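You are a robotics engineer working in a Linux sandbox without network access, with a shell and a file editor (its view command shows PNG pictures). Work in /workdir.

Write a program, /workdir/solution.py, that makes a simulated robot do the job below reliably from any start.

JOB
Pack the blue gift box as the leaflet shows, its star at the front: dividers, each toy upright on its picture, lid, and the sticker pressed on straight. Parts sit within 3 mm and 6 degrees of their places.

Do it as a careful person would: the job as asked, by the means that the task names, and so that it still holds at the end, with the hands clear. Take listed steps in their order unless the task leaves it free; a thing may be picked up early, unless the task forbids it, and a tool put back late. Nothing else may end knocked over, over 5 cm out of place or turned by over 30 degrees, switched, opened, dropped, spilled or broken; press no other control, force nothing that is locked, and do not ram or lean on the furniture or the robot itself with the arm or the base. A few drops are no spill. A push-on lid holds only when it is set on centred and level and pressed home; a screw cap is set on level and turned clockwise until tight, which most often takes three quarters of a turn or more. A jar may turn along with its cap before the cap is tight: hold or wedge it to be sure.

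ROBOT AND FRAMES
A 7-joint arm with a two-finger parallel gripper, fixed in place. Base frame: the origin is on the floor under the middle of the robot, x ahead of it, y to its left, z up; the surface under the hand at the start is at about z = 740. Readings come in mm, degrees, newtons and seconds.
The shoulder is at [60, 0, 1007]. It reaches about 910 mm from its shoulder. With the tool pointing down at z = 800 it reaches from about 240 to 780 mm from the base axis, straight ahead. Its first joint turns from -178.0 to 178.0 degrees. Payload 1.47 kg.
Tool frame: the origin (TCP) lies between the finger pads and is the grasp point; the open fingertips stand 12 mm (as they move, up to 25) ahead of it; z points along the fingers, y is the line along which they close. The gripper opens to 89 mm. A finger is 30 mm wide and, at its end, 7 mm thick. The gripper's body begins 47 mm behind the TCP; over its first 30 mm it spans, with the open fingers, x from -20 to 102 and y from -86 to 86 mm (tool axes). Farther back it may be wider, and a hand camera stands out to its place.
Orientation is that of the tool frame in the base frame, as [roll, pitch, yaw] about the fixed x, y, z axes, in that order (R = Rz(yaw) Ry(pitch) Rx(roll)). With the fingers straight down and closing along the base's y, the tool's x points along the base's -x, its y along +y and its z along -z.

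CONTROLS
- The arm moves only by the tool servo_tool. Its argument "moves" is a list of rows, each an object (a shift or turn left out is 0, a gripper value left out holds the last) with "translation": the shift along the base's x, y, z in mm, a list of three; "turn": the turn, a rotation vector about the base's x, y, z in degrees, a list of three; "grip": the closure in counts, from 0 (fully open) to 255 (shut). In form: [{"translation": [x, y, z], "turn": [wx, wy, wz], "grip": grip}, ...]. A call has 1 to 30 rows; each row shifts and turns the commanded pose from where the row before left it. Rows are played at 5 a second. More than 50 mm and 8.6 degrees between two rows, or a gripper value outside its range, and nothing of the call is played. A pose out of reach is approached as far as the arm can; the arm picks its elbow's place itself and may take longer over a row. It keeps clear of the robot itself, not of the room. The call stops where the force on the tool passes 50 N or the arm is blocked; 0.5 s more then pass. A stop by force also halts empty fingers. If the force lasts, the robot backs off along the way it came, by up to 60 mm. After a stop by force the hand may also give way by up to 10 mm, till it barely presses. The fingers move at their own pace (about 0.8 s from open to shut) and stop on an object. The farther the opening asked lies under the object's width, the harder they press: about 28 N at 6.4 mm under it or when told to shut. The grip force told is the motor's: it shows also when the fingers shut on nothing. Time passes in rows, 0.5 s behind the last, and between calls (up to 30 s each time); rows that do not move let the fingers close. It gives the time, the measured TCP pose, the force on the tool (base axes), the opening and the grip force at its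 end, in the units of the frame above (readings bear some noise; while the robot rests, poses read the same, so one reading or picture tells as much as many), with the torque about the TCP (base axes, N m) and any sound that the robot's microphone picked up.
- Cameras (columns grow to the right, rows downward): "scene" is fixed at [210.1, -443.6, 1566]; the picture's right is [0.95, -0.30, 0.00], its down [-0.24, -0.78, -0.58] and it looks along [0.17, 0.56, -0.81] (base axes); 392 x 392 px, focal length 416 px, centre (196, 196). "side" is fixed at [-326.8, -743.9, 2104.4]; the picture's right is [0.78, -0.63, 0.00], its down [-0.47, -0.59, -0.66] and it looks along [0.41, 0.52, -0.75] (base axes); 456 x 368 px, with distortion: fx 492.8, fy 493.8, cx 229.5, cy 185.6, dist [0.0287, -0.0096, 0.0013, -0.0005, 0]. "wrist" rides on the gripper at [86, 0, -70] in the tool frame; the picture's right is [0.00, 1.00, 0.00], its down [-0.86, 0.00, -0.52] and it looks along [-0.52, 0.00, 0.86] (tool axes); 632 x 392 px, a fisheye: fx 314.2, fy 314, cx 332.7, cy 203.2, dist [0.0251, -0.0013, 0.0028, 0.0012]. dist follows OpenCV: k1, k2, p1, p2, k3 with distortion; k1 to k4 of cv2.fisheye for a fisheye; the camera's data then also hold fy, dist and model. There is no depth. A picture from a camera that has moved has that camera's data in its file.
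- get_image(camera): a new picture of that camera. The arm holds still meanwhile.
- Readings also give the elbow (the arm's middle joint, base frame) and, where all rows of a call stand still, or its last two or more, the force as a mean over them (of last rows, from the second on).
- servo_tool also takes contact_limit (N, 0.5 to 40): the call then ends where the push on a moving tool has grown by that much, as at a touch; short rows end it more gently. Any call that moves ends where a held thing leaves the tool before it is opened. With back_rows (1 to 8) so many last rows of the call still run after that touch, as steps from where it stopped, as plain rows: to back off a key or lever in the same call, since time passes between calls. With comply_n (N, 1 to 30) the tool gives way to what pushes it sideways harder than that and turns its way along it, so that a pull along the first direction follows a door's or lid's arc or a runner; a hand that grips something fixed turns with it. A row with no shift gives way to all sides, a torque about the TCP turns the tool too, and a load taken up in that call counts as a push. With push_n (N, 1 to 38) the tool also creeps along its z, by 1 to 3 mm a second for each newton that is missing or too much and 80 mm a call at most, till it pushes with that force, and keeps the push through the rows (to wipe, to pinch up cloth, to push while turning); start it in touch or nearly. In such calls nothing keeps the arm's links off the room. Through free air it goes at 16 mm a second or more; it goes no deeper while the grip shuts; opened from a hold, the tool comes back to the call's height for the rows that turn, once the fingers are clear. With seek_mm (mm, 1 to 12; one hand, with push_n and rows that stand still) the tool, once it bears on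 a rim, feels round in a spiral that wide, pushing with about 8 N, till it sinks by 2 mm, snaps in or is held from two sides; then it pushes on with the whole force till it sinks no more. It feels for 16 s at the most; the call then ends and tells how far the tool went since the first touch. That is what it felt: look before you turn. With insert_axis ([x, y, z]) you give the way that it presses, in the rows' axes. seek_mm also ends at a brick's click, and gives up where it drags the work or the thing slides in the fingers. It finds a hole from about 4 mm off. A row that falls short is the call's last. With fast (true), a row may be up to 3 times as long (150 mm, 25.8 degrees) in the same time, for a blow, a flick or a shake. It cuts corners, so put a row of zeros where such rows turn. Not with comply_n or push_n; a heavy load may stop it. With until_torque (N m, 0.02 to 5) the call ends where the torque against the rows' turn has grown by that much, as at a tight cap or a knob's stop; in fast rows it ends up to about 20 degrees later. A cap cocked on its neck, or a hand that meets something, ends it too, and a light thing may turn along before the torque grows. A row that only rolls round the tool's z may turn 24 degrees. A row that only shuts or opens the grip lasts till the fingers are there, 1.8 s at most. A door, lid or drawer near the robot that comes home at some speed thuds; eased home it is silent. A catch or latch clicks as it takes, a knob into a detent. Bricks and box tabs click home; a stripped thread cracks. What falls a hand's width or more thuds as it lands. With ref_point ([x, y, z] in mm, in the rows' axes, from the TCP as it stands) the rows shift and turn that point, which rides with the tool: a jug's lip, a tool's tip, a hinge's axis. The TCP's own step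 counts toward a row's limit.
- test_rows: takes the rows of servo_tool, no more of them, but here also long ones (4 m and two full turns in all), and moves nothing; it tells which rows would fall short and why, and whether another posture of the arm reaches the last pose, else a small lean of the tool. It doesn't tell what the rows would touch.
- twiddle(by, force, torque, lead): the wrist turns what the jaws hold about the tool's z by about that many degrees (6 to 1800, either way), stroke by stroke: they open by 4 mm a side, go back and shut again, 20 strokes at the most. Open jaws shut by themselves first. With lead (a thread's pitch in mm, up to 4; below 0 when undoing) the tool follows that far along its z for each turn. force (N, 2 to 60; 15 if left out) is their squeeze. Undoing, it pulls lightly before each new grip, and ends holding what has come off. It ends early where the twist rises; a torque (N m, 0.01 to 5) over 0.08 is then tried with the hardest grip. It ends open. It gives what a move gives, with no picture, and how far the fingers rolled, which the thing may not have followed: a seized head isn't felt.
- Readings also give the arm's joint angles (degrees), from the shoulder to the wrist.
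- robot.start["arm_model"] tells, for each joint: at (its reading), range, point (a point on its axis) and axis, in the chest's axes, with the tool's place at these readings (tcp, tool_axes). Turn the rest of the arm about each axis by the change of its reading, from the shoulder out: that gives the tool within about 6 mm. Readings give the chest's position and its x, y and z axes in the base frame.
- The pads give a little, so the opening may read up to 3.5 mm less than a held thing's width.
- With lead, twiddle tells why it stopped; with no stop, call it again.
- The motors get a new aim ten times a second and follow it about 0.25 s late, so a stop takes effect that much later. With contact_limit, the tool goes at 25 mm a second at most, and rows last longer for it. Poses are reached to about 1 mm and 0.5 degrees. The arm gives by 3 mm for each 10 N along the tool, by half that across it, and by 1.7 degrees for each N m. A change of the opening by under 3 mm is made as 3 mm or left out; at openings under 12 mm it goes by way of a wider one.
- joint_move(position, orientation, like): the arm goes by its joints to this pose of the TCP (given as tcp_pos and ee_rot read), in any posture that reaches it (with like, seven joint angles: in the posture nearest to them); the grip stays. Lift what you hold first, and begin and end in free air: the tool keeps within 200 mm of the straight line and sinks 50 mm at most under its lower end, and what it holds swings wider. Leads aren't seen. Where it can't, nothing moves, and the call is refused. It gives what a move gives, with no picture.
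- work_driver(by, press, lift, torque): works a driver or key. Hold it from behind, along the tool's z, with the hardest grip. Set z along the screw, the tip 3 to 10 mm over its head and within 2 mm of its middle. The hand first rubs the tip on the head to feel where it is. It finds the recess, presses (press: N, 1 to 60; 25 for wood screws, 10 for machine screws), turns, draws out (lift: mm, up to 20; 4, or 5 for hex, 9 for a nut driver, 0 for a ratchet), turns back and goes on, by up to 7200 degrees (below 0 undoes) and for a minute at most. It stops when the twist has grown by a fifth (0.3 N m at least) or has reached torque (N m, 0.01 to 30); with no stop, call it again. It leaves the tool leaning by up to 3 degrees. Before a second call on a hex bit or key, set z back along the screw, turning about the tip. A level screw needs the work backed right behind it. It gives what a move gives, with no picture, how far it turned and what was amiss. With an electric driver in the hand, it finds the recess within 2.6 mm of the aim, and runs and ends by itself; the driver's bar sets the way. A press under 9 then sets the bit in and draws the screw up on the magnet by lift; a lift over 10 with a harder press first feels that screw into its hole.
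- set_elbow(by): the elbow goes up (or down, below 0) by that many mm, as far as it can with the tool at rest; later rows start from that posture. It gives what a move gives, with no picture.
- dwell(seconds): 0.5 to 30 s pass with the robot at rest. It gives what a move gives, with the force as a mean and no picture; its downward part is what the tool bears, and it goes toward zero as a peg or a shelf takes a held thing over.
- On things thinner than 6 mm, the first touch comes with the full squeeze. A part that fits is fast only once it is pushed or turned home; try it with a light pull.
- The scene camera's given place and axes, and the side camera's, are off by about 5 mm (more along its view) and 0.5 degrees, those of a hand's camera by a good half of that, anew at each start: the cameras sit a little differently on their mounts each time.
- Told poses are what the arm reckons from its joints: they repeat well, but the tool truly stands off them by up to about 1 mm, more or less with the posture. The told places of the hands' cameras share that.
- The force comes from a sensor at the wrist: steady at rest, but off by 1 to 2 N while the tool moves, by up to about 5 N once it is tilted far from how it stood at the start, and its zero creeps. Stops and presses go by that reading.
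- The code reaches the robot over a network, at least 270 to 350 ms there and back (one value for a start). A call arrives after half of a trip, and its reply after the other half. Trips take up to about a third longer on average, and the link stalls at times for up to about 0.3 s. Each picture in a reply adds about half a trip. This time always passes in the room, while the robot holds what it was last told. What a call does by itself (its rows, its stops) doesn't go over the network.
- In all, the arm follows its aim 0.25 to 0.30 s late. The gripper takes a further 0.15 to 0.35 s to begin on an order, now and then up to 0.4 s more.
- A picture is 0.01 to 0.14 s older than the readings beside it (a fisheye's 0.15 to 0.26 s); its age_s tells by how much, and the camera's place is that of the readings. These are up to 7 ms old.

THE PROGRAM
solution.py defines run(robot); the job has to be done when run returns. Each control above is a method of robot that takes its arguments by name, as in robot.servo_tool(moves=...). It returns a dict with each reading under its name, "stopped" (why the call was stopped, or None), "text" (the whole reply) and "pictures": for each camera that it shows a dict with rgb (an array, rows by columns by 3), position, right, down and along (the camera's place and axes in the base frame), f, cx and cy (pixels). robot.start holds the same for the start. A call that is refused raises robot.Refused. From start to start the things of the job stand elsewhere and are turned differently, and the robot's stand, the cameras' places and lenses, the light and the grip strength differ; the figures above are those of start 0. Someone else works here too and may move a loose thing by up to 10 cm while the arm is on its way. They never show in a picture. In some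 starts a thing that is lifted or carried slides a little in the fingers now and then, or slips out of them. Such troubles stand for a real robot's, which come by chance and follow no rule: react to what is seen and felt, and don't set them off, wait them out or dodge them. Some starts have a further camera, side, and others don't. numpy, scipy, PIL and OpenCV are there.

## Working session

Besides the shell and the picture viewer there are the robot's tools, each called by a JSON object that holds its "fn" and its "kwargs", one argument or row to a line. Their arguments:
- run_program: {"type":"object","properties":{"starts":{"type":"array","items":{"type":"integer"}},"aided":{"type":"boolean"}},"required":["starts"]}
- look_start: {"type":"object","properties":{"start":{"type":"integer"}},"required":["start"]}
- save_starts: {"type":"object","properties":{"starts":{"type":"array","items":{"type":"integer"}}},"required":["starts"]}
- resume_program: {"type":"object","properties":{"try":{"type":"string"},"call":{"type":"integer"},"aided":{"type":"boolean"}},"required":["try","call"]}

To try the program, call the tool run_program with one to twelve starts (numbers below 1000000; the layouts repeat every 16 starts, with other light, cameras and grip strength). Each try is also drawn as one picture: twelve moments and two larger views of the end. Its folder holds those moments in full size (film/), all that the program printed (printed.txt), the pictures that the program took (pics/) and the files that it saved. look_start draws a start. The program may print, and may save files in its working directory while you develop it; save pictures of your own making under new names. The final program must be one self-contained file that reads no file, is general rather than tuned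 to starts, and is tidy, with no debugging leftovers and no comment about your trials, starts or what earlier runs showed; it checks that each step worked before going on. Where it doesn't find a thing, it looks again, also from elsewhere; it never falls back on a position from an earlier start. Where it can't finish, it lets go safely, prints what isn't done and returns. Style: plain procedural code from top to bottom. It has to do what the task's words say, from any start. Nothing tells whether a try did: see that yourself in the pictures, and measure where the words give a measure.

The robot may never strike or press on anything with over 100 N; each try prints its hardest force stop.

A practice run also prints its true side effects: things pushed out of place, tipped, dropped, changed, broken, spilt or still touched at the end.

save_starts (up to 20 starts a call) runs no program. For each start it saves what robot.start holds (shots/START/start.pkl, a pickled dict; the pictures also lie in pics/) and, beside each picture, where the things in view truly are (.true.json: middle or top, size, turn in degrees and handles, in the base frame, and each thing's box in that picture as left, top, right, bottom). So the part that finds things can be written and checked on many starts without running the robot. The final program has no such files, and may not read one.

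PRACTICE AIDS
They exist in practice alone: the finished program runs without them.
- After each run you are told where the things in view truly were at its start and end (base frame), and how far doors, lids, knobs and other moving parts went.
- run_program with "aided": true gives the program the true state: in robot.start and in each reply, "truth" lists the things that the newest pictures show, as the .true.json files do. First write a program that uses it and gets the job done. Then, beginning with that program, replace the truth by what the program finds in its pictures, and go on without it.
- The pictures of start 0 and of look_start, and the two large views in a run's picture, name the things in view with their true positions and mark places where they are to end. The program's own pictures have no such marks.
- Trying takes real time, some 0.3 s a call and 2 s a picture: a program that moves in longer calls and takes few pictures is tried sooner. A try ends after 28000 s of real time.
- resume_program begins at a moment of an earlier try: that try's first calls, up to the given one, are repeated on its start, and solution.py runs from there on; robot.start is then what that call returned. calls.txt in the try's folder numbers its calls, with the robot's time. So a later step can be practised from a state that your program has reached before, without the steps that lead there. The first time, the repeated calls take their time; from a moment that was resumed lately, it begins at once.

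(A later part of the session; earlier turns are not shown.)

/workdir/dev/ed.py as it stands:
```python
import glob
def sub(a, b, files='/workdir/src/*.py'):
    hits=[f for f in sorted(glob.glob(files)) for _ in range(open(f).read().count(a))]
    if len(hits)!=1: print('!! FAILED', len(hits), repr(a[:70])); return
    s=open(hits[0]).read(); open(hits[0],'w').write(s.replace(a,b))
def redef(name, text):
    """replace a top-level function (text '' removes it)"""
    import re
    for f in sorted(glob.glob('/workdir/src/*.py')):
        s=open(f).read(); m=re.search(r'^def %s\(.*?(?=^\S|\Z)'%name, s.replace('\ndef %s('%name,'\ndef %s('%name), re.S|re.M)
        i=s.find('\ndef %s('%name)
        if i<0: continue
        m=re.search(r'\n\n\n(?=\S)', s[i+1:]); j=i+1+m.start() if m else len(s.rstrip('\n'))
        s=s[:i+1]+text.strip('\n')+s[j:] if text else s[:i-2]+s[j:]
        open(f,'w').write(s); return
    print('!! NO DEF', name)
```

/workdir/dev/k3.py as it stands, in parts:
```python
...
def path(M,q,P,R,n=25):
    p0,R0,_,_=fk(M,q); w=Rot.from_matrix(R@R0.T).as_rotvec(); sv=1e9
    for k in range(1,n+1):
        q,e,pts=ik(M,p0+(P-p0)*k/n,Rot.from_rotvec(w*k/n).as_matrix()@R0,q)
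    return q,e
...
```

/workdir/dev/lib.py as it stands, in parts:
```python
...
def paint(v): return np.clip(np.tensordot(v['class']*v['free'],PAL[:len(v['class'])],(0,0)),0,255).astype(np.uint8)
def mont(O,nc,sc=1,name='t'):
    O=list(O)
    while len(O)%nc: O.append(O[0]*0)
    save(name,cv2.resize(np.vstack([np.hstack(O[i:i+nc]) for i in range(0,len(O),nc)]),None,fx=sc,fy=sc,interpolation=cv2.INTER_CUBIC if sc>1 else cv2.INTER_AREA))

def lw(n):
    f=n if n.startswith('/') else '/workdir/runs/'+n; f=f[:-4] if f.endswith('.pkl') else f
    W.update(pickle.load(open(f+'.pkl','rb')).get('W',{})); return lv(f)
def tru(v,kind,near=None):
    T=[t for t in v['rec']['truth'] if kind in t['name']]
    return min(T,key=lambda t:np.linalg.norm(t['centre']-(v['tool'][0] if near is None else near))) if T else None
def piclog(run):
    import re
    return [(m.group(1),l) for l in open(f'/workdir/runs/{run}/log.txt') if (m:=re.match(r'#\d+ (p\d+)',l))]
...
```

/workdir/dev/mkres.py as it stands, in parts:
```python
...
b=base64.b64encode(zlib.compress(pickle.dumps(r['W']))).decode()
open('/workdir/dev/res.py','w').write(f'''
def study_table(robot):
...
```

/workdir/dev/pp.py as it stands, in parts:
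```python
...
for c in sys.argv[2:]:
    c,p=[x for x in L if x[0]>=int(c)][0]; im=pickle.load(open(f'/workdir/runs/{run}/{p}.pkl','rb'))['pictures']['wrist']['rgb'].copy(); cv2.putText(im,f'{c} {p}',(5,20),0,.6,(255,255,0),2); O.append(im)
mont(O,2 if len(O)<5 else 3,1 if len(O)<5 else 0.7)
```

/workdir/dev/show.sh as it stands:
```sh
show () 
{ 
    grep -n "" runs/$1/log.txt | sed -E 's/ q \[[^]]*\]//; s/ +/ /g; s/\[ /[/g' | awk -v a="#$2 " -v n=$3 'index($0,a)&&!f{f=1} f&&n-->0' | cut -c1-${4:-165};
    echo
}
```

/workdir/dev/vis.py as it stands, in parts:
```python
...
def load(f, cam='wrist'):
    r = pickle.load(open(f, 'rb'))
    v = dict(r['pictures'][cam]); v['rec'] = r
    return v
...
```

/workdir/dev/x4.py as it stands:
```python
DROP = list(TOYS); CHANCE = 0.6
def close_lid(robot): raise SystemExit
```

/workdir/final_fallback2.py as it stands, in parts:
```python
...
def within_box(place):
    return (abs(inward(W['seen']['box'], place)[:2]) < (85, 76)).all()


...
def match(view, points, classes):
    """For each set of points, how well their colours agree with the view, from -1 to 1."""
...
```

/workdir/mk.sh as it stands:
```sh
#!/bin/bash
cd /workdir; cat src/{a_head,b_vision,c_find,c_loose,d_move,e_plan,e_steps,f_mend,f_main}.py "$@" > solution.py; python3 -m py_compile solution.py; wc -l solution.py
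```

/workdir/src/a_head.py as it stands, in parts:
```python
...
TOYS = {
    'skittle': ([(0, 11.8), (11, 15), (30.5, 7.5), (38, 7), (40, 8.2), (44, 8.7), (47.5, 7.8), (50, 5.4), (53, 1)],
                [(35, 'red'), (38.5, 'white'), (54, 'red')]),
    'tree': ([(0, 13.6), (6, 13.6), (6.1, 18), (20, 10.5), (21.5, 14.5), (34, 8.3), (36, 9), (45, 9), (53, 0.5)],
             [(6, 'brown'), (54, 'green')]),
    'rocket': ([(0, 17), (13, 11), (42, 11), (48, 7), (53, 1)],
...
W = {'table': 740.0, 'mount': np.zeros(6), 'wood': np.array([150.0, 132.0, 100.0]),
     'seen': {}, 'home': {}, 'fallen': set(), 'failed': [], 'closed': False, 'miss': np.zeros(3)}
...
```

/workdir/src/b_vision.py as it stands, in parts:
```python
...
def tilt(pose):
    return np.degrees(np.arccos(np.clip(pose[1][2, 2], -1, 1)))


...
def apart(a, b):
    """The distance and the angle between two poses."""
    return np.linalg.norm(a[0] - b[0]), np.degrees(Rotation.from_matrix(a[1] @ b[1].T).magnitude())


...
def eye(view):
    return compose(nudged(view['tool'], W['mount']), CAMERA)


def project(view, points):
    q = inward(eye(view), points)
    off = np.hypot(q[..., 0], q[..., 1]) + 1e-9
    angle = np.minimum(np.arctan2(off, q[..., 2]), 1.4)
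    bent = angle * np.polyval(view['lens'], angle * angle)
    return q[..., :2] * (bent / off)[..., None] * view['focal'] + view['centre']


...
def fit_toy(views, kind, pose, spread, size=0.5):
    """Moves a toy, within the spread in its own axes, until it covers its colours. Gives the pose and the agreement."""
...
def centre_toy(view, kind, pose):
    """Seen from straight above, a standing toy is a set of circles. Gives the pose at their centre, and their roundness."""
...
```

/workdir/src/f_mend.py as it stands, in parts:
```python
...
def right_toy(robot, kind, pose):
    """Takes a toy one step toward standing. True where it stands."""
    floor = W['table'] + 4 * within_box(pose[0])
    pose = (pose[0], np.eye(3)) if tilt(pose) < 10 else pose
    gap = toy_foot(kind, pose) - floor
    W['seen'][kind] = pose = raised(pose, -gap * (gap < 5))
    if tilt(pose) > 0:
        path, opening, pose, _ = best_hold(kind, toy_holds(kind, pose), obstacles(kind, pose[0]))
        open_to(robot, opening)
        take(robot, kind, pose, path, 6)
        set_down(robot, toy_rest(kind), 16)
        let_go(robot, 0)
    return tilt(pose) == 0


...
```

View /workdir/v/t.png

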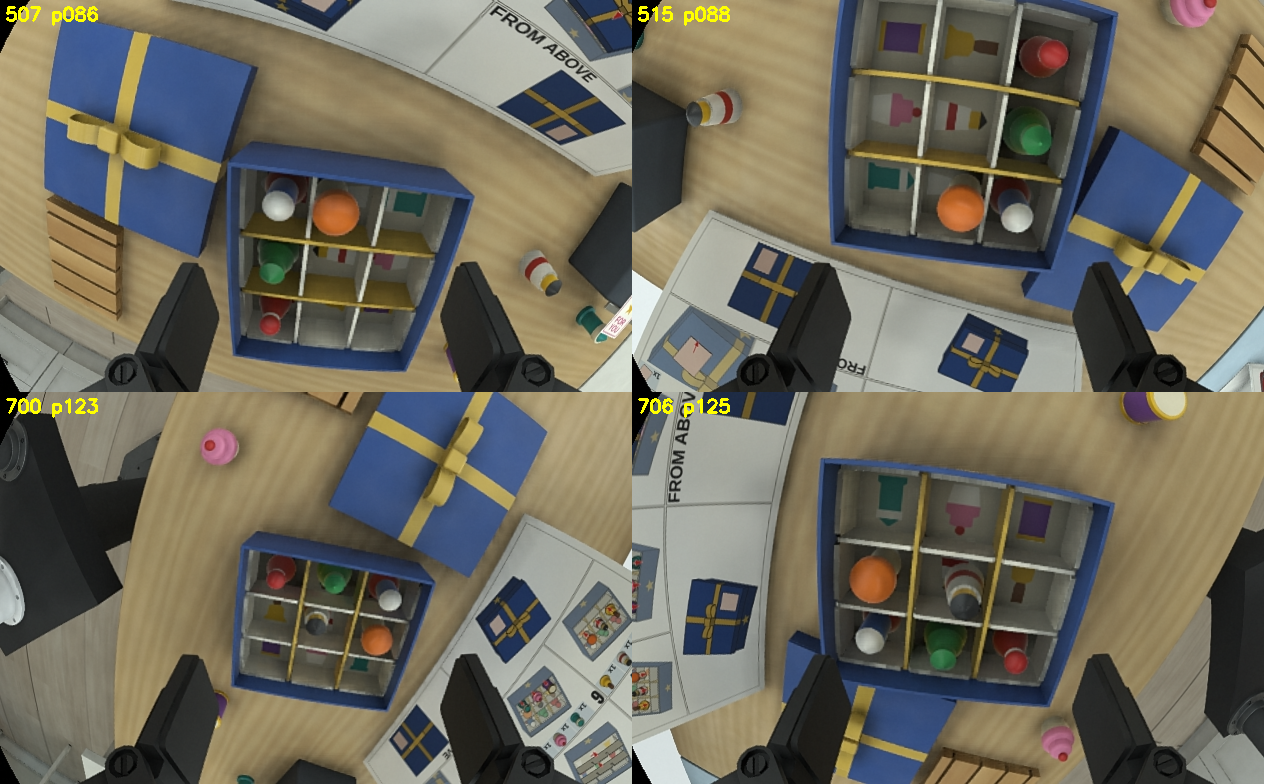

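```bash
cd /workdir && python3 - <<'EOF'
import sys; sys.path.insert(0,'/workdir/dev')
from ed import *
sub("pose = (pose[0], np.eye(3)) if tilt(pose) < 10 else pose","pose = (pose[0], np.eye(3)) if tilt(pose) < 22 else pose")
EOF
./mk.sh dev/drop.py dev/x4.py dev/dbg.py
```

```text
1971 solution.py
```

{"fn": "run_program", "kwargs": {
  "starts": [268,269,270,271],
  "aided": true
}}

```text
start 268: the program ran to its end; ended at 1478 s after 774 calls; force stops 0; side effects: none; picture: runs/050_start268/film.png
truly, at the start (base frame, mm): toy gift box middle [455.0, 254.0, 771.0], turned -87.0 degrees; long divider middle [330.0, 476.0, 763.0], turned -95.0 degrees; short divider middle [296.0, 479.0, 763.0], turned -95.0 degrees; long divider middle [398.0, 471.0, 763.0], turned -95.0 degrees; short divider middle [364.0, 474.0, 763.0], turned -95.0 degrees; wooden skittle middle [296.0, 222.0, 766.0], turned -65.0 degrees; wooden tree middle [527.0, 67.0, 766.0], turned -86.0 degrees; wooden rocket middle [475.0, -137.0, 766.0], turned -123.0 degrees; wooden bell middle [322.0, 75.0, 766.0], turned 166.0 degrees; wooden lighthouse middle [589.0, 155.0, 766.0], turned 119.0 degrees; wooden toadstool middle [411.0, -205.0, 766.0], turned -98.0 degrees; wooden drum middle [389.0, 31.0, 763.0], turned 142.0 degrees; wooden cupcake middle [302.0, 163.0, 766.0], turned -158.0 degrees; wooden tower middle [447.0, -56.0, 766.0], turned 99.0 degrees; ribboned lid middle [535.0, 493.0, 762.0], turned 99.0 degrees; gift sticker middle [582.0, -81.0, 816.0], turned -122.0 degrees
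truly, at the end (base frame, mm): toy gift box middle [458.0, 261.0, 771.0], turned -87.0 degrees; long divider middle [483.0, 262.0, 762.0], turned -87.0 degrees; short divider middle [456.0, 288.0, 762.0], turned -177.0 degrees; long divider middle [433.0, 259.0, 762.0], turned -87.0 degrees; short divider middle [460.0, 233.0, 762.0], turned -177.0 degrees; wooden skittle middle [504.0, 319.0, 770.0], turned -110.0 degrees; wooden tree middle [508.0, 264.0, 770.0], turned -86.0 degrees; wooden rocket middle [510.0, 208.0, 770.0], turned -108.0 degrees; wooden bell middle [455.0, 315.0, 770.0], turned -112.0 degrees; wooden lighthouse middle [459.0, 261.0, 770.0], turned 27.0 degrees; wooden toadstool middle [461.0, 204.0, 770.0], turned 22.0 degrees; wooden drum middle [406.0, 312.0, 767.0], turned 141.0 degrees; wooden cupcake middle [408.0, 258.0, 770.0], turned 173.0 degrees; wooden tower middle [412.0, 202.0, 770.0], turned -36.0 degrees; ribboned lid middle [535.0, 493.0, 762.0], turned 99.0 degrees; gift sticker middle [582.0, -81.0, 816.0], turned -122.0 degrees
! 154 carry<carry<travel left divider 880 4: the held thing left the too
T 154 the left divider slipped out of the fingers
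T 165 the left divider slipped out of the fingers
DROP lighthouse 0.87
T 303 the lighthouse slipped out of the fingers
S 438 lighthouse box z32 t0 e2 t0
DROP early bell
T 475 the bell slipped out of the fingers
S 509 bell  z28 t0 e2 t0
DROP tower 0.14
T 549 the tower slipped out of the fingers
solution.py:1904: UserWarning: Gimbal lock detected. Setting third angle to zero since it is not possible to uniquely determine all angles.
  r = f(*a, **k); _log('   ', name, fmt(r, *a)); return r
S 583 tower  z16 t91 e1 t93
 H c26 o42 lean44 z-0.6
S 632 tower  z26 t1 e1 t0
! 645 carry<carry<travel tower 894 5: the held thing left the too
T 645 the tower slipped out of the fingers
S 679 tower  z27 t0 e0 t0
toys rock 0.6/0.9 tree 0.9/0.6 skit 0.2/0.4 toad 0.8/1.6 ligh 0.6/1.0 bell 1.2/1.4 towe 0.2/0.7 cupc 0.5/0.6 drum 1.0/1.7 table 739.7
cpu 180 pics 141

start 269: the program ran to its end; ended at 876 s after 414 calls; force stops 0; side effects: none; picture: runs/050_start269/film.png
truly, at the start (base frame, mm): toy gift box middle [286.0, 537.0, 771.0], turned 44.0 degrees; long divider middle [33.0, 543.0, 763.0], turned -43.0 degrees; short divider middle [10.0, 518.0, 763.0], turned -43.0 degrees; long divider middle [79.0, 593.0, 763.0], turned -43.0 degrees; short divider middle [56.0, 568.0, 763.0], turned -43.0 degrees; wooden skittle middle [358.0, 306.0, 766.0], turned -52.0 degrees; wooden tree middle [538.0, 307.0, 766.0], turned -19.0 degrees; wooden rocket middle [269.0, 336.0, 766.0], turned -1.0 degrees; wooden bell middle [470.0, 278.0, 766.0], turned -95.0 degrees; wooden lighthouse middle [222.0, 635.0, 766.0], turned 43.0 degrees; wooden toadstool middle [299.0, 216.0, 766.0], turned -40.0 degrees; wooden drum middle [95.0, 436.0, 763.0], turned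 -35.0 degrees; wooden cupcake middle [473.0, 182.0, 766.0], turned 99.0 degrees; wooden tower middle [383.0, 450.0, 766.0], turned -86.0 degrees; ribboned lid middle [112.0, 735.0, 762.0], turned -43.0 degrees; gift sticker middle [540.0, 411.0, 816.0], turned -30.0 degrees
truly, at the end (base frame, mm): toy gift box middle [284.0, 543.0, 771.0], turned 44.0 degrees; long divider middle [267.0, 561.0, 762.0], turned -136.0 degrees; short divider middle [264.0, 524.0, 762.0], turned -46.0 degrees; long divider middle [301.0, 526.0, 762.0], turned -136.0 degrees; short divider middle [303.0, 563.0, 762.0], turned -46.0 degrees; wooden skittle middle [358.0, 306.0, 766.0], turned -52.0 degrees; wooden tree middle [284.0, 550.0, 770.0], turned 77.0 degrees; wooden rocket middle [289.0, 617.0, 770.0], turned 73.0 degrees; wooden bell middle [470.0, 278.0, 766.0], turned -95.0 degrees; wooden lighthouse middle [222.0, 635.0, 766.0], turned 43.0 degrees; wooden toadstool middle [299.0, 216.0, 766.0], turned -40.0 degrees; wooden drum middle [95.0, 436.0, 763.0], turned -35.0 degrees; wooden cupcake middle [473.0, 182.0, 766.0], turned 99.0 degrees; wooden tower middle [383.0, 450.0, 766.0], turned -86.0 degrees; ribboned lid middle [112.0, 735.0, 762.0], turned -43.0 degrees; gift sticker middle [540.0, 411.0, 816.0], turned -30.0 degrees
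DROP tree 0.83
T 208 the tree slipped out of the fingers
S 242 tree box z31 t0 e1 t0
T 247 the tree was not found
S 283 tree box z30 t2 e2 t0
T 288 the tree was not found
S 324 tree box z30 t1 e1 t0
T 329 the tree was not found
S 365 tree box z30 t1 e1 t0
T 370 the tree was not found
S 406 tree box z30 t0 e1 t0
T 411 the tree was not found
Not done: toys, lid, sticker, because the tree was not found.
cpu 166 pics 83

start 270: the program ran to its end; ended at 1879 s after 879 calls; force stops 0; side effects: none; picture: runs/050_start270/film.png
truly, at the start (base frame, mm): toy gift box middle [298.0, 489.0, 771.0], turned -41.0 degrees; long divider middle [55.0, 587.0, 763.0], turned -32.0 degrees; short divider middle [37.0, 558.0, 763.0], turned -32.0 degrees; long divider middle [92.0, 645.0, 763.0], turned -32.0 degrees; short divider middle [74.0, 616.0, 763.0], turned -32.0 degrees; wooden skittle middle [422.0, 397.0, 766.0], turned -39.0 degrees; wooden tree middle [459.0, 341.0, 766.0], turned 148.0 degrees; wooden rocket middle [509.0, 492.0, 766.0], turned 171.0 degrees; wooden bell middle [391.0, 183.0, 766.0], turned -98.0 degrees; wooden lighthouse middle [237.0, 621.0, 766.0], turned 168.0 degrees; wooden toadstool middle [351.0, 327.0, 766.0], turned 36.0 degrees; wooden drum middle [561.0, 178.0, 763.0], turned -159.0 degrees; wooden cupcake middle [440.0, 547.0, 766.0], turned 68.0 degrees; wooden tower middle [201.0, 388.0, 766.0], turned 18.0 degrees; ribboned lid middle [171.0, 744.0, 762.0], turned -45.0 degrees; gift sticker middle [567.0, 399.0, 816.0], turned -68.0 degrees
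truly, at the end (base frame, mm): toy gift box middle [297.0, 507.0, 771.0], turned -42.0 degrees; long divider middle [313.0, 525.0, 762.0], turned -42.0 degrees; short divider middle [317.0, 489.0, 762.0], turned -132.0 degrees; long divider middle [281.0, 489.0, 762.0], turned -42.0 degrees; short divider middle [277.0, 525.0, 762.0], turned -132.0 degrees; wooden skittle middle [250.0, 541.0, 761.0], turned -119.0 degrees; wooden tree middle [330.0, 544.0, 770.0], turned 168.0 degrees; wooden rocket middle [373.0, 509.0, 770.0], turned 72.0 degrees; wooden bell middle [391.0, 183.0, 766.0], turned -98.0 degrees; wooden lighthouse middle [237.0, 621.0, 766.0], turned 168.0 degrees; wooden toadstool middle [351.0, 327.0, 766.0], turned 36.0 degrees; wooden drum middle [561.0, 178.0, 763.0], turned -159.0 degrees; wooden cupcake middle [440.0, 547.0, 766.0], turned 68.0 degrees; wooden tower middle [201.0, 388.0, 766.0], turned 18.0 degrees; ribboned lid middle [171.0, 744.0, 762.0], turned -45.0 degrees; gift sticker middle [567.0, 399.0, 816.0], turned -68.0 degrees
! 121 move<lift<take right divider 871 3: the held thing left the too
T 121 the right divider slipped out of the fingers
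S 159 right divider  z3 t85 e3 t90
 H c6 o46 lean30 z-0.0
T 167 the fingers missed the right divider
S 206 right divider  z2 t85 e2 t90
 H c5 o46 lean30 z-0.0
T 213 the fingers missed the right divider
S 251 right divider  z2 t85 e2 t90
 H c7 o46 lean0 z-0.0
  lay_on_rim 260 
S 298 right divider box z64 t89 e2 t90
 H c11 o26 lean46 z-1.0
  put_back 307 T 310 the right divider slipped out of the fingers
DROP rocket 0.76
T 396 the rocket slipped out of the fingers
S 563 rocket box z31 t1 e1 t0
A rocket 4.3/4.3
DROP tree 0.62
T 600 the tree slipped out of the fingers
S 633 tree box z30 t1 e1 t0
DROP skittle 0.76
T 671 the skittle slipped out of the fingers
S 704 skittle box z23 t79 e1 t77
 H c-6 o35 lean21 z0.2
T 710 the fingers met something at the skittle
S 745 skittle box z23 t81 e2 t79
 H c-5 o35 lean29 z0.3
T 751 the fingers met something at the skittle
S 786 skittle box z23 t81 e2 t79
 H c-7 o35 lean9 z-0.0
T 792 the fingers met something at the skittle
S 827 skittle box z22 t84 e1 t81
 H c-7 o37 lean4 z-0.2
T 833 the fingers met something at the skittle
S 868 skittle box z22 t83 e2 t81
 H c-5 o35 lean27 z0.3
T 874 the fingers met something at the skittle
Not done: toys, lid, sticker, because the fingers met something at the skittle.
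cpu 374 pics 175

start 271: the program ran to its end; ended at 2105 s after 1071 calls; force stops 0; side effects: none; picture: runs/050_start271/film.png
truly, at the start (base frame, mm): toy gift box middle [470.0, 237.0, 771.0], turned -91.0 degrees; long divider middle [286.0, 392.0, 763.0], turned -93.0 degrees; short divider middle [252.0, 394.0, 763.0], turned -93.0 degrees; long divider middle [353.0, 389.0, 763.0], turned -93.0 degrees; short divider middle [320.0, 391.0, 763.0], turned -93.0 degrees; wooden skittle middle [451.0, -122.0, 766.0], turned 89.0 degrees; wooden tree middle [355.0, 30.0, 766.0], turned 177.0 degrees; wooden rocket middle [334.0, 213.0, 766.0], turned 86.0 degrees; wooden bell middle [263.0, -64.0, 766.0], turned -13.0 degrees; wooden lighthouse middle [449.0, 76.0, 766.0], turned -87.0 degrees; wooden toadstool middle [376.0, -33.0, 766.0], turned -22.0 degrees; wooden drum middle [245.0, 182.0, 763.0], turned 122.0 degrees; wooden cupcake middle [361.0, -96.0, 766.0], turned -162.0 degrees; wooden tower middle [306.0, -147.0, 766.0], turned -11.0 degrees; ribboned lid middle [496.0, 473.0, 762.0], turned -99.0 degrees; gift sticker middle [537.0, -58.0, 816.0], turned -126.0 degrees
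truly, at the end (base frame, mm): toy gift box middle [476.0, 241.0, 771.0], turned -91.0 degrees; long divider middle [501.0, 241.0, 762.0], turned -91.0 degrees; short divider middle [477.0, 268.0, 762.0], turned 179.0 degrees; long divider middle [452.0, 241.0, 762.0], turned -91.0 degrees; short divider middle [476.0, 213.0, 762.0], turned 179.0 degrees; wooden skittle middle [451.0, -122.0, 766.0], turned 89.0 degrees; wooden tree middle [355.0, 30.0, 766.0], turned 177.0 degrees; wooden rocket middle [521.0, 181.0, 770.0], turned 48.0 degrees; wooden bell middle [263.0, -64.0, 766.0], turned -13.0 degrees; wooden lighthouse middle [449.0, 76.0, 766.0], turned -87.0 degrees; wooden toadstool middle [376.0, -33.0, 766.0], turned -22.0 degrees; wooden drum middle [245.0, 182.0, 763.0], turned 122.0 degrees; wooden cupcake middle [361.0, -96.0, 766.0], turned -162.0 degrees; wooden tower middle [306.0, -147.0, 766.0], turned -11.0 degrees; ribboned lid middle [496.0, 473.0, 762.0], turned -99.0 degrees; gift sticker middle [537.0, -58.0, 816.0], turned -126.0 degrees
DROP rocket 0.92
T 186 the rocket slipped out of the fingers
T 368 the rocket was not found
T 550 the rocket was not found
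solution.py:1904: UserWarning: Gimbal lock detected. Setting third angle to zero since it is not possible to uniquely determine all angles.
  r = f(*a, **k); _log('   ', name, fmt(r, *a)); return r
T 731 the rocket was not found
! 865 move<travel<survey None 1050 3: the arm was blocked (arm ne
T 865 the arm met something on its way
T 1063 the rocket was not found
Not done: toys, lid, sticker, because the rocket was not found.
cpu 385 pics 261
```

```bash
cd /workdir && source dev/show.sh; show 050_start269 242 14 200; show 050_start271 186 260 200 | grep "any_pose" | head -40 | cut -c1-120; cd dev; python3 - <<'EOF'
from lib import *
O=[]
for run,c in (('050_start269',245),('050_start271',198),('050_start271',204),('050_start270',698),('050_start270',704),('050_start271',214)):
    L=[(int(l[1:].split()[0]),p) for p,l in piclog(run)]
    c,p=[x for x in L if x[0]>=int(c)][0]; im=pickle.load(open(f'/workdir/runs/{run}/{p}.pkl','rb'))['pictures']['wrist']['rgb'].copy(); cv2.putText(im,f'{run[-3:]} {c} {p}',(5,20),0,.6,(255,255,0),2); O.append(im)
mont(O,2)
EOF
```

```text
337:#242 p037 views_about<search<recover 
338: any_pose tree [283. 550.7 769.8] -> [283.1 550.6 770.6] [0.1 0. 0. ] 0.83
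339: #243 495s grip<open_to<locate [279.2, 539.0, 898.1] F [0.1, 0.0, 0.1] w 59.7
340: #244 497s move<lift<travel [278.9, 539.0, 929.8] F [-0.2, 0.1, -0.3] w 59.7
341: #245 502s swing<travel<locate [297.4, 485.1, 930.8] F [0.0, 0.0, -0.2] w 59.7
342: #246 503s move<travel<locate [298.1, 486.0, 859.4] F [0.1, 0.0, 0.0] w 59.7
343:#247 p038 locate<find_toy<pack_toy 
344: refit tree None d None q 0.47 TRUE [284.0, 550.0, 770.0] 77.0 tilt 0
345:TROUBLE the tree was not found
346: #248 506s grip<open_to<let_go [297.8, 484.9, 859.2] F [0.0, 0.0, -0.1] w 69.5
347: #249 507s move<lift<let_go [297.4, 485.1, 887.0] F [0.3, -0.1, -0.4] w 69.5
348: #250 508s move<lift<let_go [297.5, 484.8, 936.9] F [0.0, -0.1, -0.1] w 69.5
349: #251 510s grip<open_to<locate [297.6, 485.1, 937.3] F [0.1, -0.3, -0.1] w 59.7
350: #252 512s move<travel<locate [297.7, 485.6, 858.5] F [-0.1, -0.1, 0.1] w 59.7

276: any_pose rocket [456. -120. 766.] -> [454. -127.3 758.2] [175.7 50.5 89.5] 0.28
277: any_pose rocket [546. 303. 766.] -> [529.8 281.3 768.1] [12.1 3.9 0.2] 0.10
278: any_pose rocket [456. 78. 766.] -> [433.1 -62.5 851.5] [-0.8 44.3 45.3] 0.02
279: any_pose rocket [543. 180. 766.] -> [519.6 181. 768.5] [-1. 0. 0.] 0.19
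280: any_pose rocket [456. -93. 766.] -> [450. -126.2 758.9] [-132.3 -5.5 178.5] 0.29
281: any_pose rocket [447. 549. 766.] -> [457.6 513.6 764.8] [172.9 37.5 90.6] 0.09
282: any_pose rocket [552.3 176.2 766. ] -> [531.3 321. 804.7] [-118.7 9.9 178.7] 0.14
283: any_pose rocket [332.5 212. 766. ] -> [237.9 279.3 849. ] [9.2 66.2 0.3] 0.00
284: any_pose rocket [525.1 185.3 770. ] -> [519.8 180.7 768.8] [-1.8 0. 0. ] 0.20
285: any_pose rocket [525.6 240.8 770. ] -> [459.7 229.3 767.1] [4.4 8.9 -0.9] 0.05
286: any_pose rocket [526. 296.3 770. ] -> [530.2 281.5 767.7] [11.1 3.7 0.3] 0.10
287: any_pose rocket [475.7 185.7 770. ] -> [430. 157.5 757.3] [-93.8 24.5 -62.4] 0.04
288: any_pose rocket [476.1 241.2 770. ] -> [529.3 327.9 796.5] [55.3 -71. -55.1] 0.05
289: any_pose rocket [476.5 296.7 770. ] -> [475.5 336.2 753.1] [105.1 -41.4 80.4] 0.05
290: any_pose rocket [426.2 186. 770. ] -> [396.8 247.6 784.1] [-60.6 74. -103.8] 0.04
291: any_pose rocket [426.6 241.5 770. ] -> [523.6 306.2 769.1] [-1.7 19.4 -53.1] 0.07
292: any_pose rocket [427. 297. 770.] -> [424.5 319.3 791.5] [23. 30.1 18.5] 0.05
308: any_pose rocket [450. -126.2 758.9] -> [442.8 -138.7 756.1] [-154.2 51.5 91.9] 0.04
325: any_pose rocket [519.8 180.7 768.8] -> [519.9 180.9 768.9] [0. 1. 0.] 0.19
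342: any_pose rocket [531.3 321. 804.7] -> [512.3 305.9 767.4] [-7.3 -5.4 0.4] 0.09
362: any_pose rocket [450. -123. 766.] -> [463.2 -134.2 756.1] [143.2 49.6 86.1] 0.04
363: any_pose rocket [540. 309. 766.] -> [513.7 309.8 768.3] [-1.9 -15. 0.3] 0.09
364: any_pose rocket [546. 384. 766.] -> [518.8 398. 770.8] [137.2 63.1 23.7] 0.11
365: any_pose rocket [414. 408. 766.] -> [431.4 447.7 787.2] [140.6 71.2 41.2] 0.11
366: any_pose rocket [438. 555. 766.] -> [410. 484.2 842.5] [-28.6 64.8 -31.4] 0.16
367: any_pose rocket [570. 537. 766.] -> [528.4 514.4 804.3] [26.7 46.8 45.6] 0.12
368: any_pose rocket [552.3 176.2 766. ] -> [536.9 192.2 827.4] [20.2 10.1 -145.9] 0.06
369: any_pose rocket [332.5 212. 766. ] -> [402.2 228.8 766.5] [-90.8 -25.6 -0.6] 0.05
370: any_pose rocket [525.1 185.3 770. ] -> [519.1 181.8 773.8] [-2.8 -1.6 0.1] 0.24
371: any_pose rocket [525.6 240.8 770. ] -> [504.7 311. 769.7] [0. -31.9 0. ] 0.06
372: any_pose rocket [526. 296.3 770. ] -> [512.8 309.9 768.3] [-1.8 -13.1 -0. ] 0.09
373: any_pose rocket [475.7 185.7 770. ] -> [457.7 160.5 777.6] [6.9 20.2 113. ] 0.05
374: any_pose rocket [476.1 241.2 770. ] -> [402. 233.4 768.6] [91.3 72.2 179.5] 0.05
375: any_pose rocket [476.5 296.7 770. ] -> [554.7 320.8 794.5] [-138.6 51.4 81.7] 0.04
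376: any_pose rocket [426.2 186. 770. ] -> [412.9 241. 770.1] [-1.7 1. 0. ] 0.06
377: any_pose rocket [426.6 241.5 770. ] -> [412.5 241.2 771.8] [-1.8 0.9 -0. ] 0.06
378: any_pose rocket [427. 297. 770.] -> [414.4 313.3 780.9] [-3.7 0.1 0.1] 0.09
395: any_pose rocket [519.1 181.8 773.8] -> [519.7 180.8 769. ] [0. 1.8 0. ] 0.20
412: any_pose rocket [410. 484.2 842.5] -> [448.2 532.1 781.6] [91.4 -26.2 10.3] 0.06
433: any_pose rocket [453. -126. 766.] -> [446.8 -119.7 762.3] [166. -30.5 -175.3] 0.29
```

View /workdir/v/t.png

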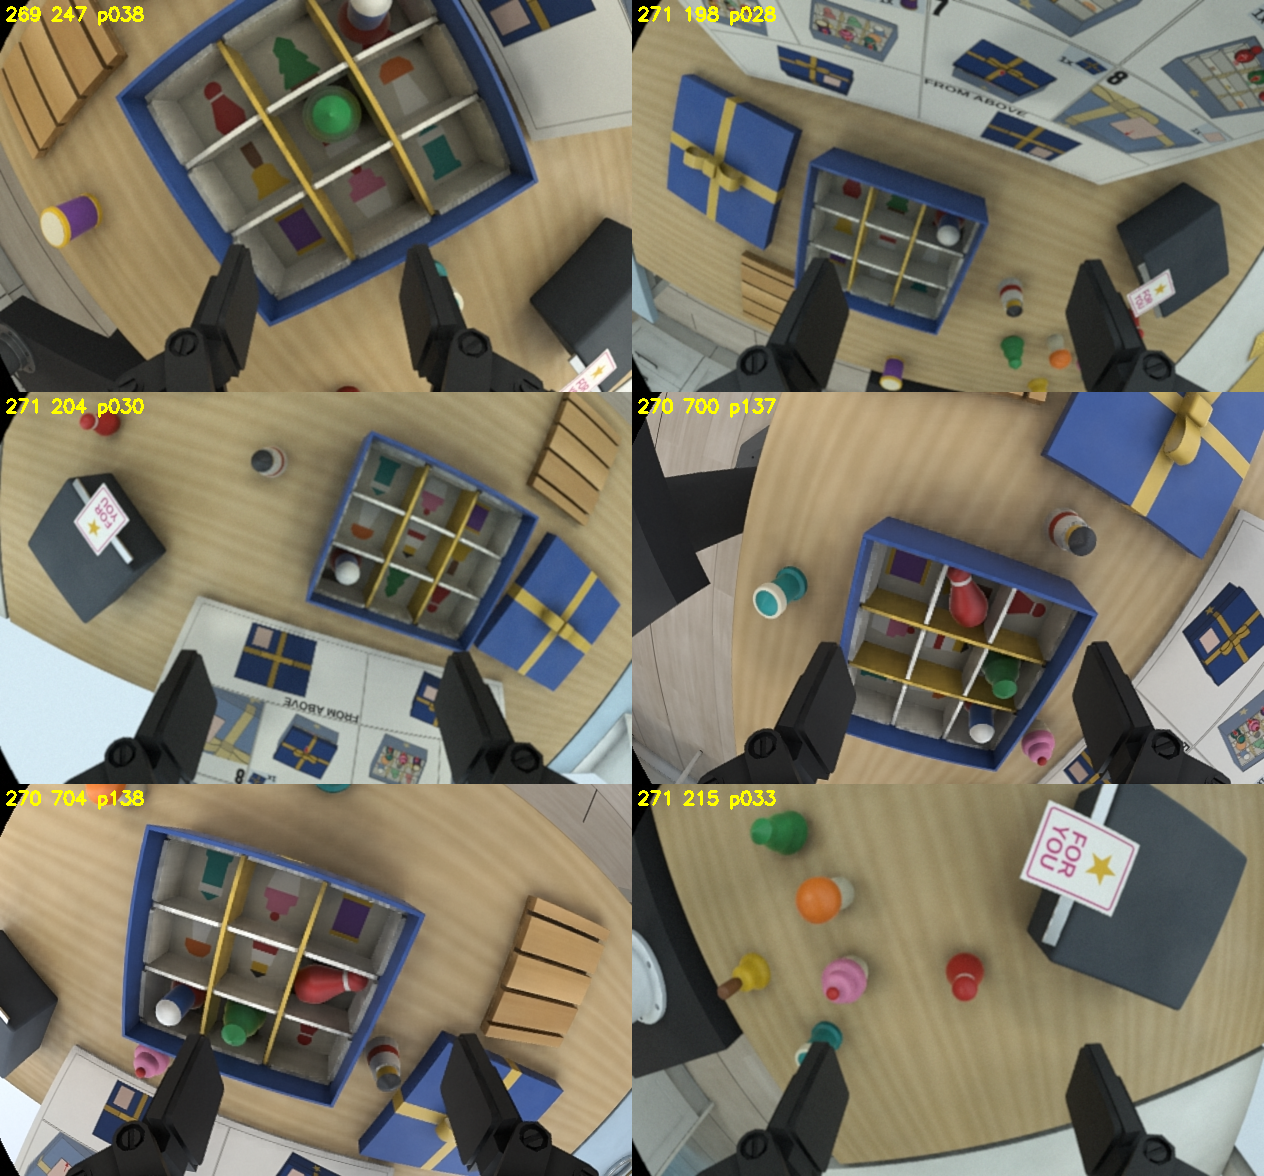

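```bash
cd /workdir/dev && cat > t48.py <<'EOF'
from t32 import *
out=[]
par=int(sys.argv[1]); n=0
for d in sorted(glob.glob('/workdir/runs/049_start*')+glob.glob('/workdir/runs/050_start*')+glob.glob('/workdir/runs/037_start*')):
    run=d.split('/')[-1]; last=None
    for l in open(d+'/log.txt'):
        m=re.match(r'#\d+ (p\d+) locate<find_toy',l)
        if m: last=m[1]; continue
        m=re.match(r'\s+refit (\w+) ',l)
        if m and last and m[1] in TOYS:
            kind=m[1]; n+=1
            if n%2==par:
                v=lw(f'{run}/{last}'); t=tru(v,kind); cam=eye(v)[0]
                pose=(np.array([cam[0],cam[1],W['table']+26+4*within_box(cam)]),np.eye(3))
                rough,ag=fit_toy([v],kind,pose,(15,15,0,0,0,0)); P,ro=centre_toy(v,kind,pose)
                out.append((run,last,kind,bool(within_box(cam)),ag,ro,apart(rough,pose)[0],np.nan if t is None else np.linalg.norm((P[0]-t['centre'])[:2]),-1 if t is None else t['tilt']))
            last=None
pickle.dump(out,open(f'/tmp/o{par}.pkl','wb'))
EOF
python3 t48.py 0 & python3 t48.py 1; wait; python3 - <<'EOF'
import pickle,numpy as np
O=pickle.load(open('/tmp/o0.pkl','rb'))+pickle.load(open('/tmp/o1.pkl','rb'))
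for k in sorted({o[2] for o in O}):
    for b in (False,True):
        A=np.array([o[4:6] for o in O if o[2]==k and o[3]==b and o[7]<2.5 and o[8]<8])
        print(k,b,len(A),'agree',np.percentile(A[:,0],[0,10,50]).round(2),'round',np.percentile(A[:,1],[0,10,50]).round(2))
for o in O:
    if not(o[7]<2.5 and o[8]<8) or o[5]<0.45: print(o[:4],np.round(o[4:],2))
EOF
```

```text
bell False 15 agree [0.71 0.83 0.85] round [0.6  0.7  0.79]
bell True 22 agree [0.37 0.42 0.48] round [0.56 0.63 0.67]
cupcake False 13 agree [0.86 0.87 0.88] round [0.8  0.85 0.86]
cupcake True 28 agree [0.61 0.64 0.69] round [0.77 0.82 0.86]
drum False 12 agree [0.83 0.84 0.86] round [0.86 0.91 0.92]
drum True 24 agree [0.88 0.88 0.89] round [0.88 0.9  0.93]
lighthouse False 12 agree [0.48 0.49 0.55] round [0.79 0.8  0.84]
lighthouse True 29 agree [0.58 0.61 0.63] round [0.71 0.75 0.83]
rocket False 18 agree [0.77 0.77 0.81] round [0.93 0.94 0.96]
rocket True 30 agree [-0.03 -0.03  0.  ] round [0.79 0.82 0.85]
skittle False 13 agree [0.86 0.87 0.87] round [0.71 0.72 0.77]
skittle True 26 agree [0.26 0.32 0.37] round [0.58 0.63 0.7 ]
toadstool False 12 agree [0.93 0.94 0.95] round [0.62 0.71 0.77]
toadstool True 24 agree [0.95 0.95 0.96] round [0.67 0.71 0.77]
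tower False 16 agree [0.87 0.87 0.87] round [0.87 0.89 0.93]
tower True 22 agree [0.88 0.88 0.89] round [0.87 0.91 0.93]
tree False 17 agree [0.85 0.94 0.96] round [0.54 0.67 0.82]
tree True 27 agree [0.29 0.33 0.39] round [0.56 0.63 0.69]
('037_start219', 'p030', 'rocket', False) [-1.    0.23  3.54 70.4   0.  ]
('037_start224', 'p042', 'lighthouse', False) [-1.    0.33  0.5  75.49  0.  ]
('049_start265', 'p026', 'rocket', False) [-0.99  0.11 11.32 81.07  0.  ]
('050_start269', 'p039', 'tree', True) [0.47 0.31 1.12 5.38 0.  ]
('050_start269', 'p050', 'tree', True) [0.48 0.31 1.75 5.91 0.  ]
('050_start269', 'p061', 'tree', True) [0.47 0.32 1.75 5.59 0.  ]
('050_start269', 'p072', 'tree', True) [0.49 0.3  1.82 5.54 0.  ]
('037_start222', 'p041', 'bell', False) [-0.97  0.13  0.   90.23  0.  ]
('037_start223', 'p033', 'skittle', False) [-1.    0.34  7.11 72.53  0.  ]
('049_start264', 'p070', 'tree', False) [-1.    0.19  0.5  69.89  0.  ]
('049_start266', 'p044', 'skittle', False) [ 0.67  0.55  1.52 13.16  0.  ]
('049_start267', 'p034', 'tree', False) [-1.    0.43  0.5  97.44  0.  ]
('050_start269', 'p038', 'tree', True) [0.47 0.33 1.12 4.68 0.  ]
('050_start269', 'p049', 'tree', True) [0.49 0.32 2.25 5.88 0.  ]
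('050_start269', 'p060', 'tree', True) [0.48 0.31 1.75 5.81 0.  ]
('050_start269', 'p071', 'tree', True) [0.49 0.31 2.75 5.59 0.  ]
('050_start269', 'p082', 'tree', True) [0.47 0.31 1.   5.86 0.  ]b_vision:263: RuntimeWarning: divide by zero encountered in divide
b_vision:263: RuntimeWarning: invalid value encountered in divide
b_vision:263: RuntimeWarning: divide by zero encountered in divide
b_vision:263: RuntimeWarning: invalid value encountered in divide
```

```bash
cd /workdir/dev && cat > t49.py <<'EOF'
from t32 import *
O=[]
for run,p,kind in (('050_start269','p038','tree'),('050_start269','p049','tree'),('049_start266','p044','skittle')):
    v=lw(f'{run}/{p}'); t=tru(v,kind); cam=eye(v)[0]
    pose=(np.array([cam[0],cam[1],W['table']+26+4*within_box(cam)]),np.eye(3))
    rough,ag=fit_toy([v],kind,pose,(15,15,0,0,0,0)); P,ro=centre_toy(v,kind,pose)
    print(t['centre'],rough[0],P[0],ro)
    c=project(v,pose[0]); x0,y0=int(c[0])-60,int(c[1])-60
    im=cv2.resize(v['raw'][y0:y0+120,x0:x0+120],None,fx=4,fy=4,interpolation=cv2.INTER_CUBIC)
    for Q,col in ((rough,(255,255,0)),(P,(255,0,255))): cv2.circle(im,tuple(np.int32((project(v,Q[0])-[x0,y0]+.5)*4)),3,col,-1)
    O.append(im)
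run='050_start271'
for p in ('p036','p037','p038'):
    v=lw(f'{run}/{p}'); t=tru(v,'rocket'); c=project(v,np.array(t['centre'])); x0,y0=max(int(c[0])-60,0),max(int(c[1])-60,0)
    O.append(cv2.resize(v['raw'][y0:y0+120,x0:x0+120],(480,480),interpolation=cv2.INTER_CUBIC))
for p in ('p036','p037','p038'):
    v=lw(f'{run}/{p}'); t=tru(v,'rocket'); c=project(v,np.array(t['centre'])); x0,y0=max(int(c[0])-60,0),max(int(c[1])-60,0)
    O.append(cv2.resize(paint(v)[y0:y0+120,x0:x0+120],(480,480),interpolation=cv2.INTER_NEAREST))
mont(O,3,0.85)
EOF
python3 t49.py
```

```text
[284.0, 550.0, 770.0] [283.6  550.16 770.  ] [285.4  554.46 770.  ] 0.33000675
[284.0, 550.0, 770.0] [283.84 550.97 770.  ] [285.89 555.57 770.  ] 0.31997377
[284.0, 413.0, 766.0] [284.2  411.57 765.3 ] [295.   420.22 765.3 ] 0.5487384b_vision:263: RuntimeWarning: divide by zero encountered in divide
b_vision:263: RuntimeWarning: invalid value encountered in divide
```

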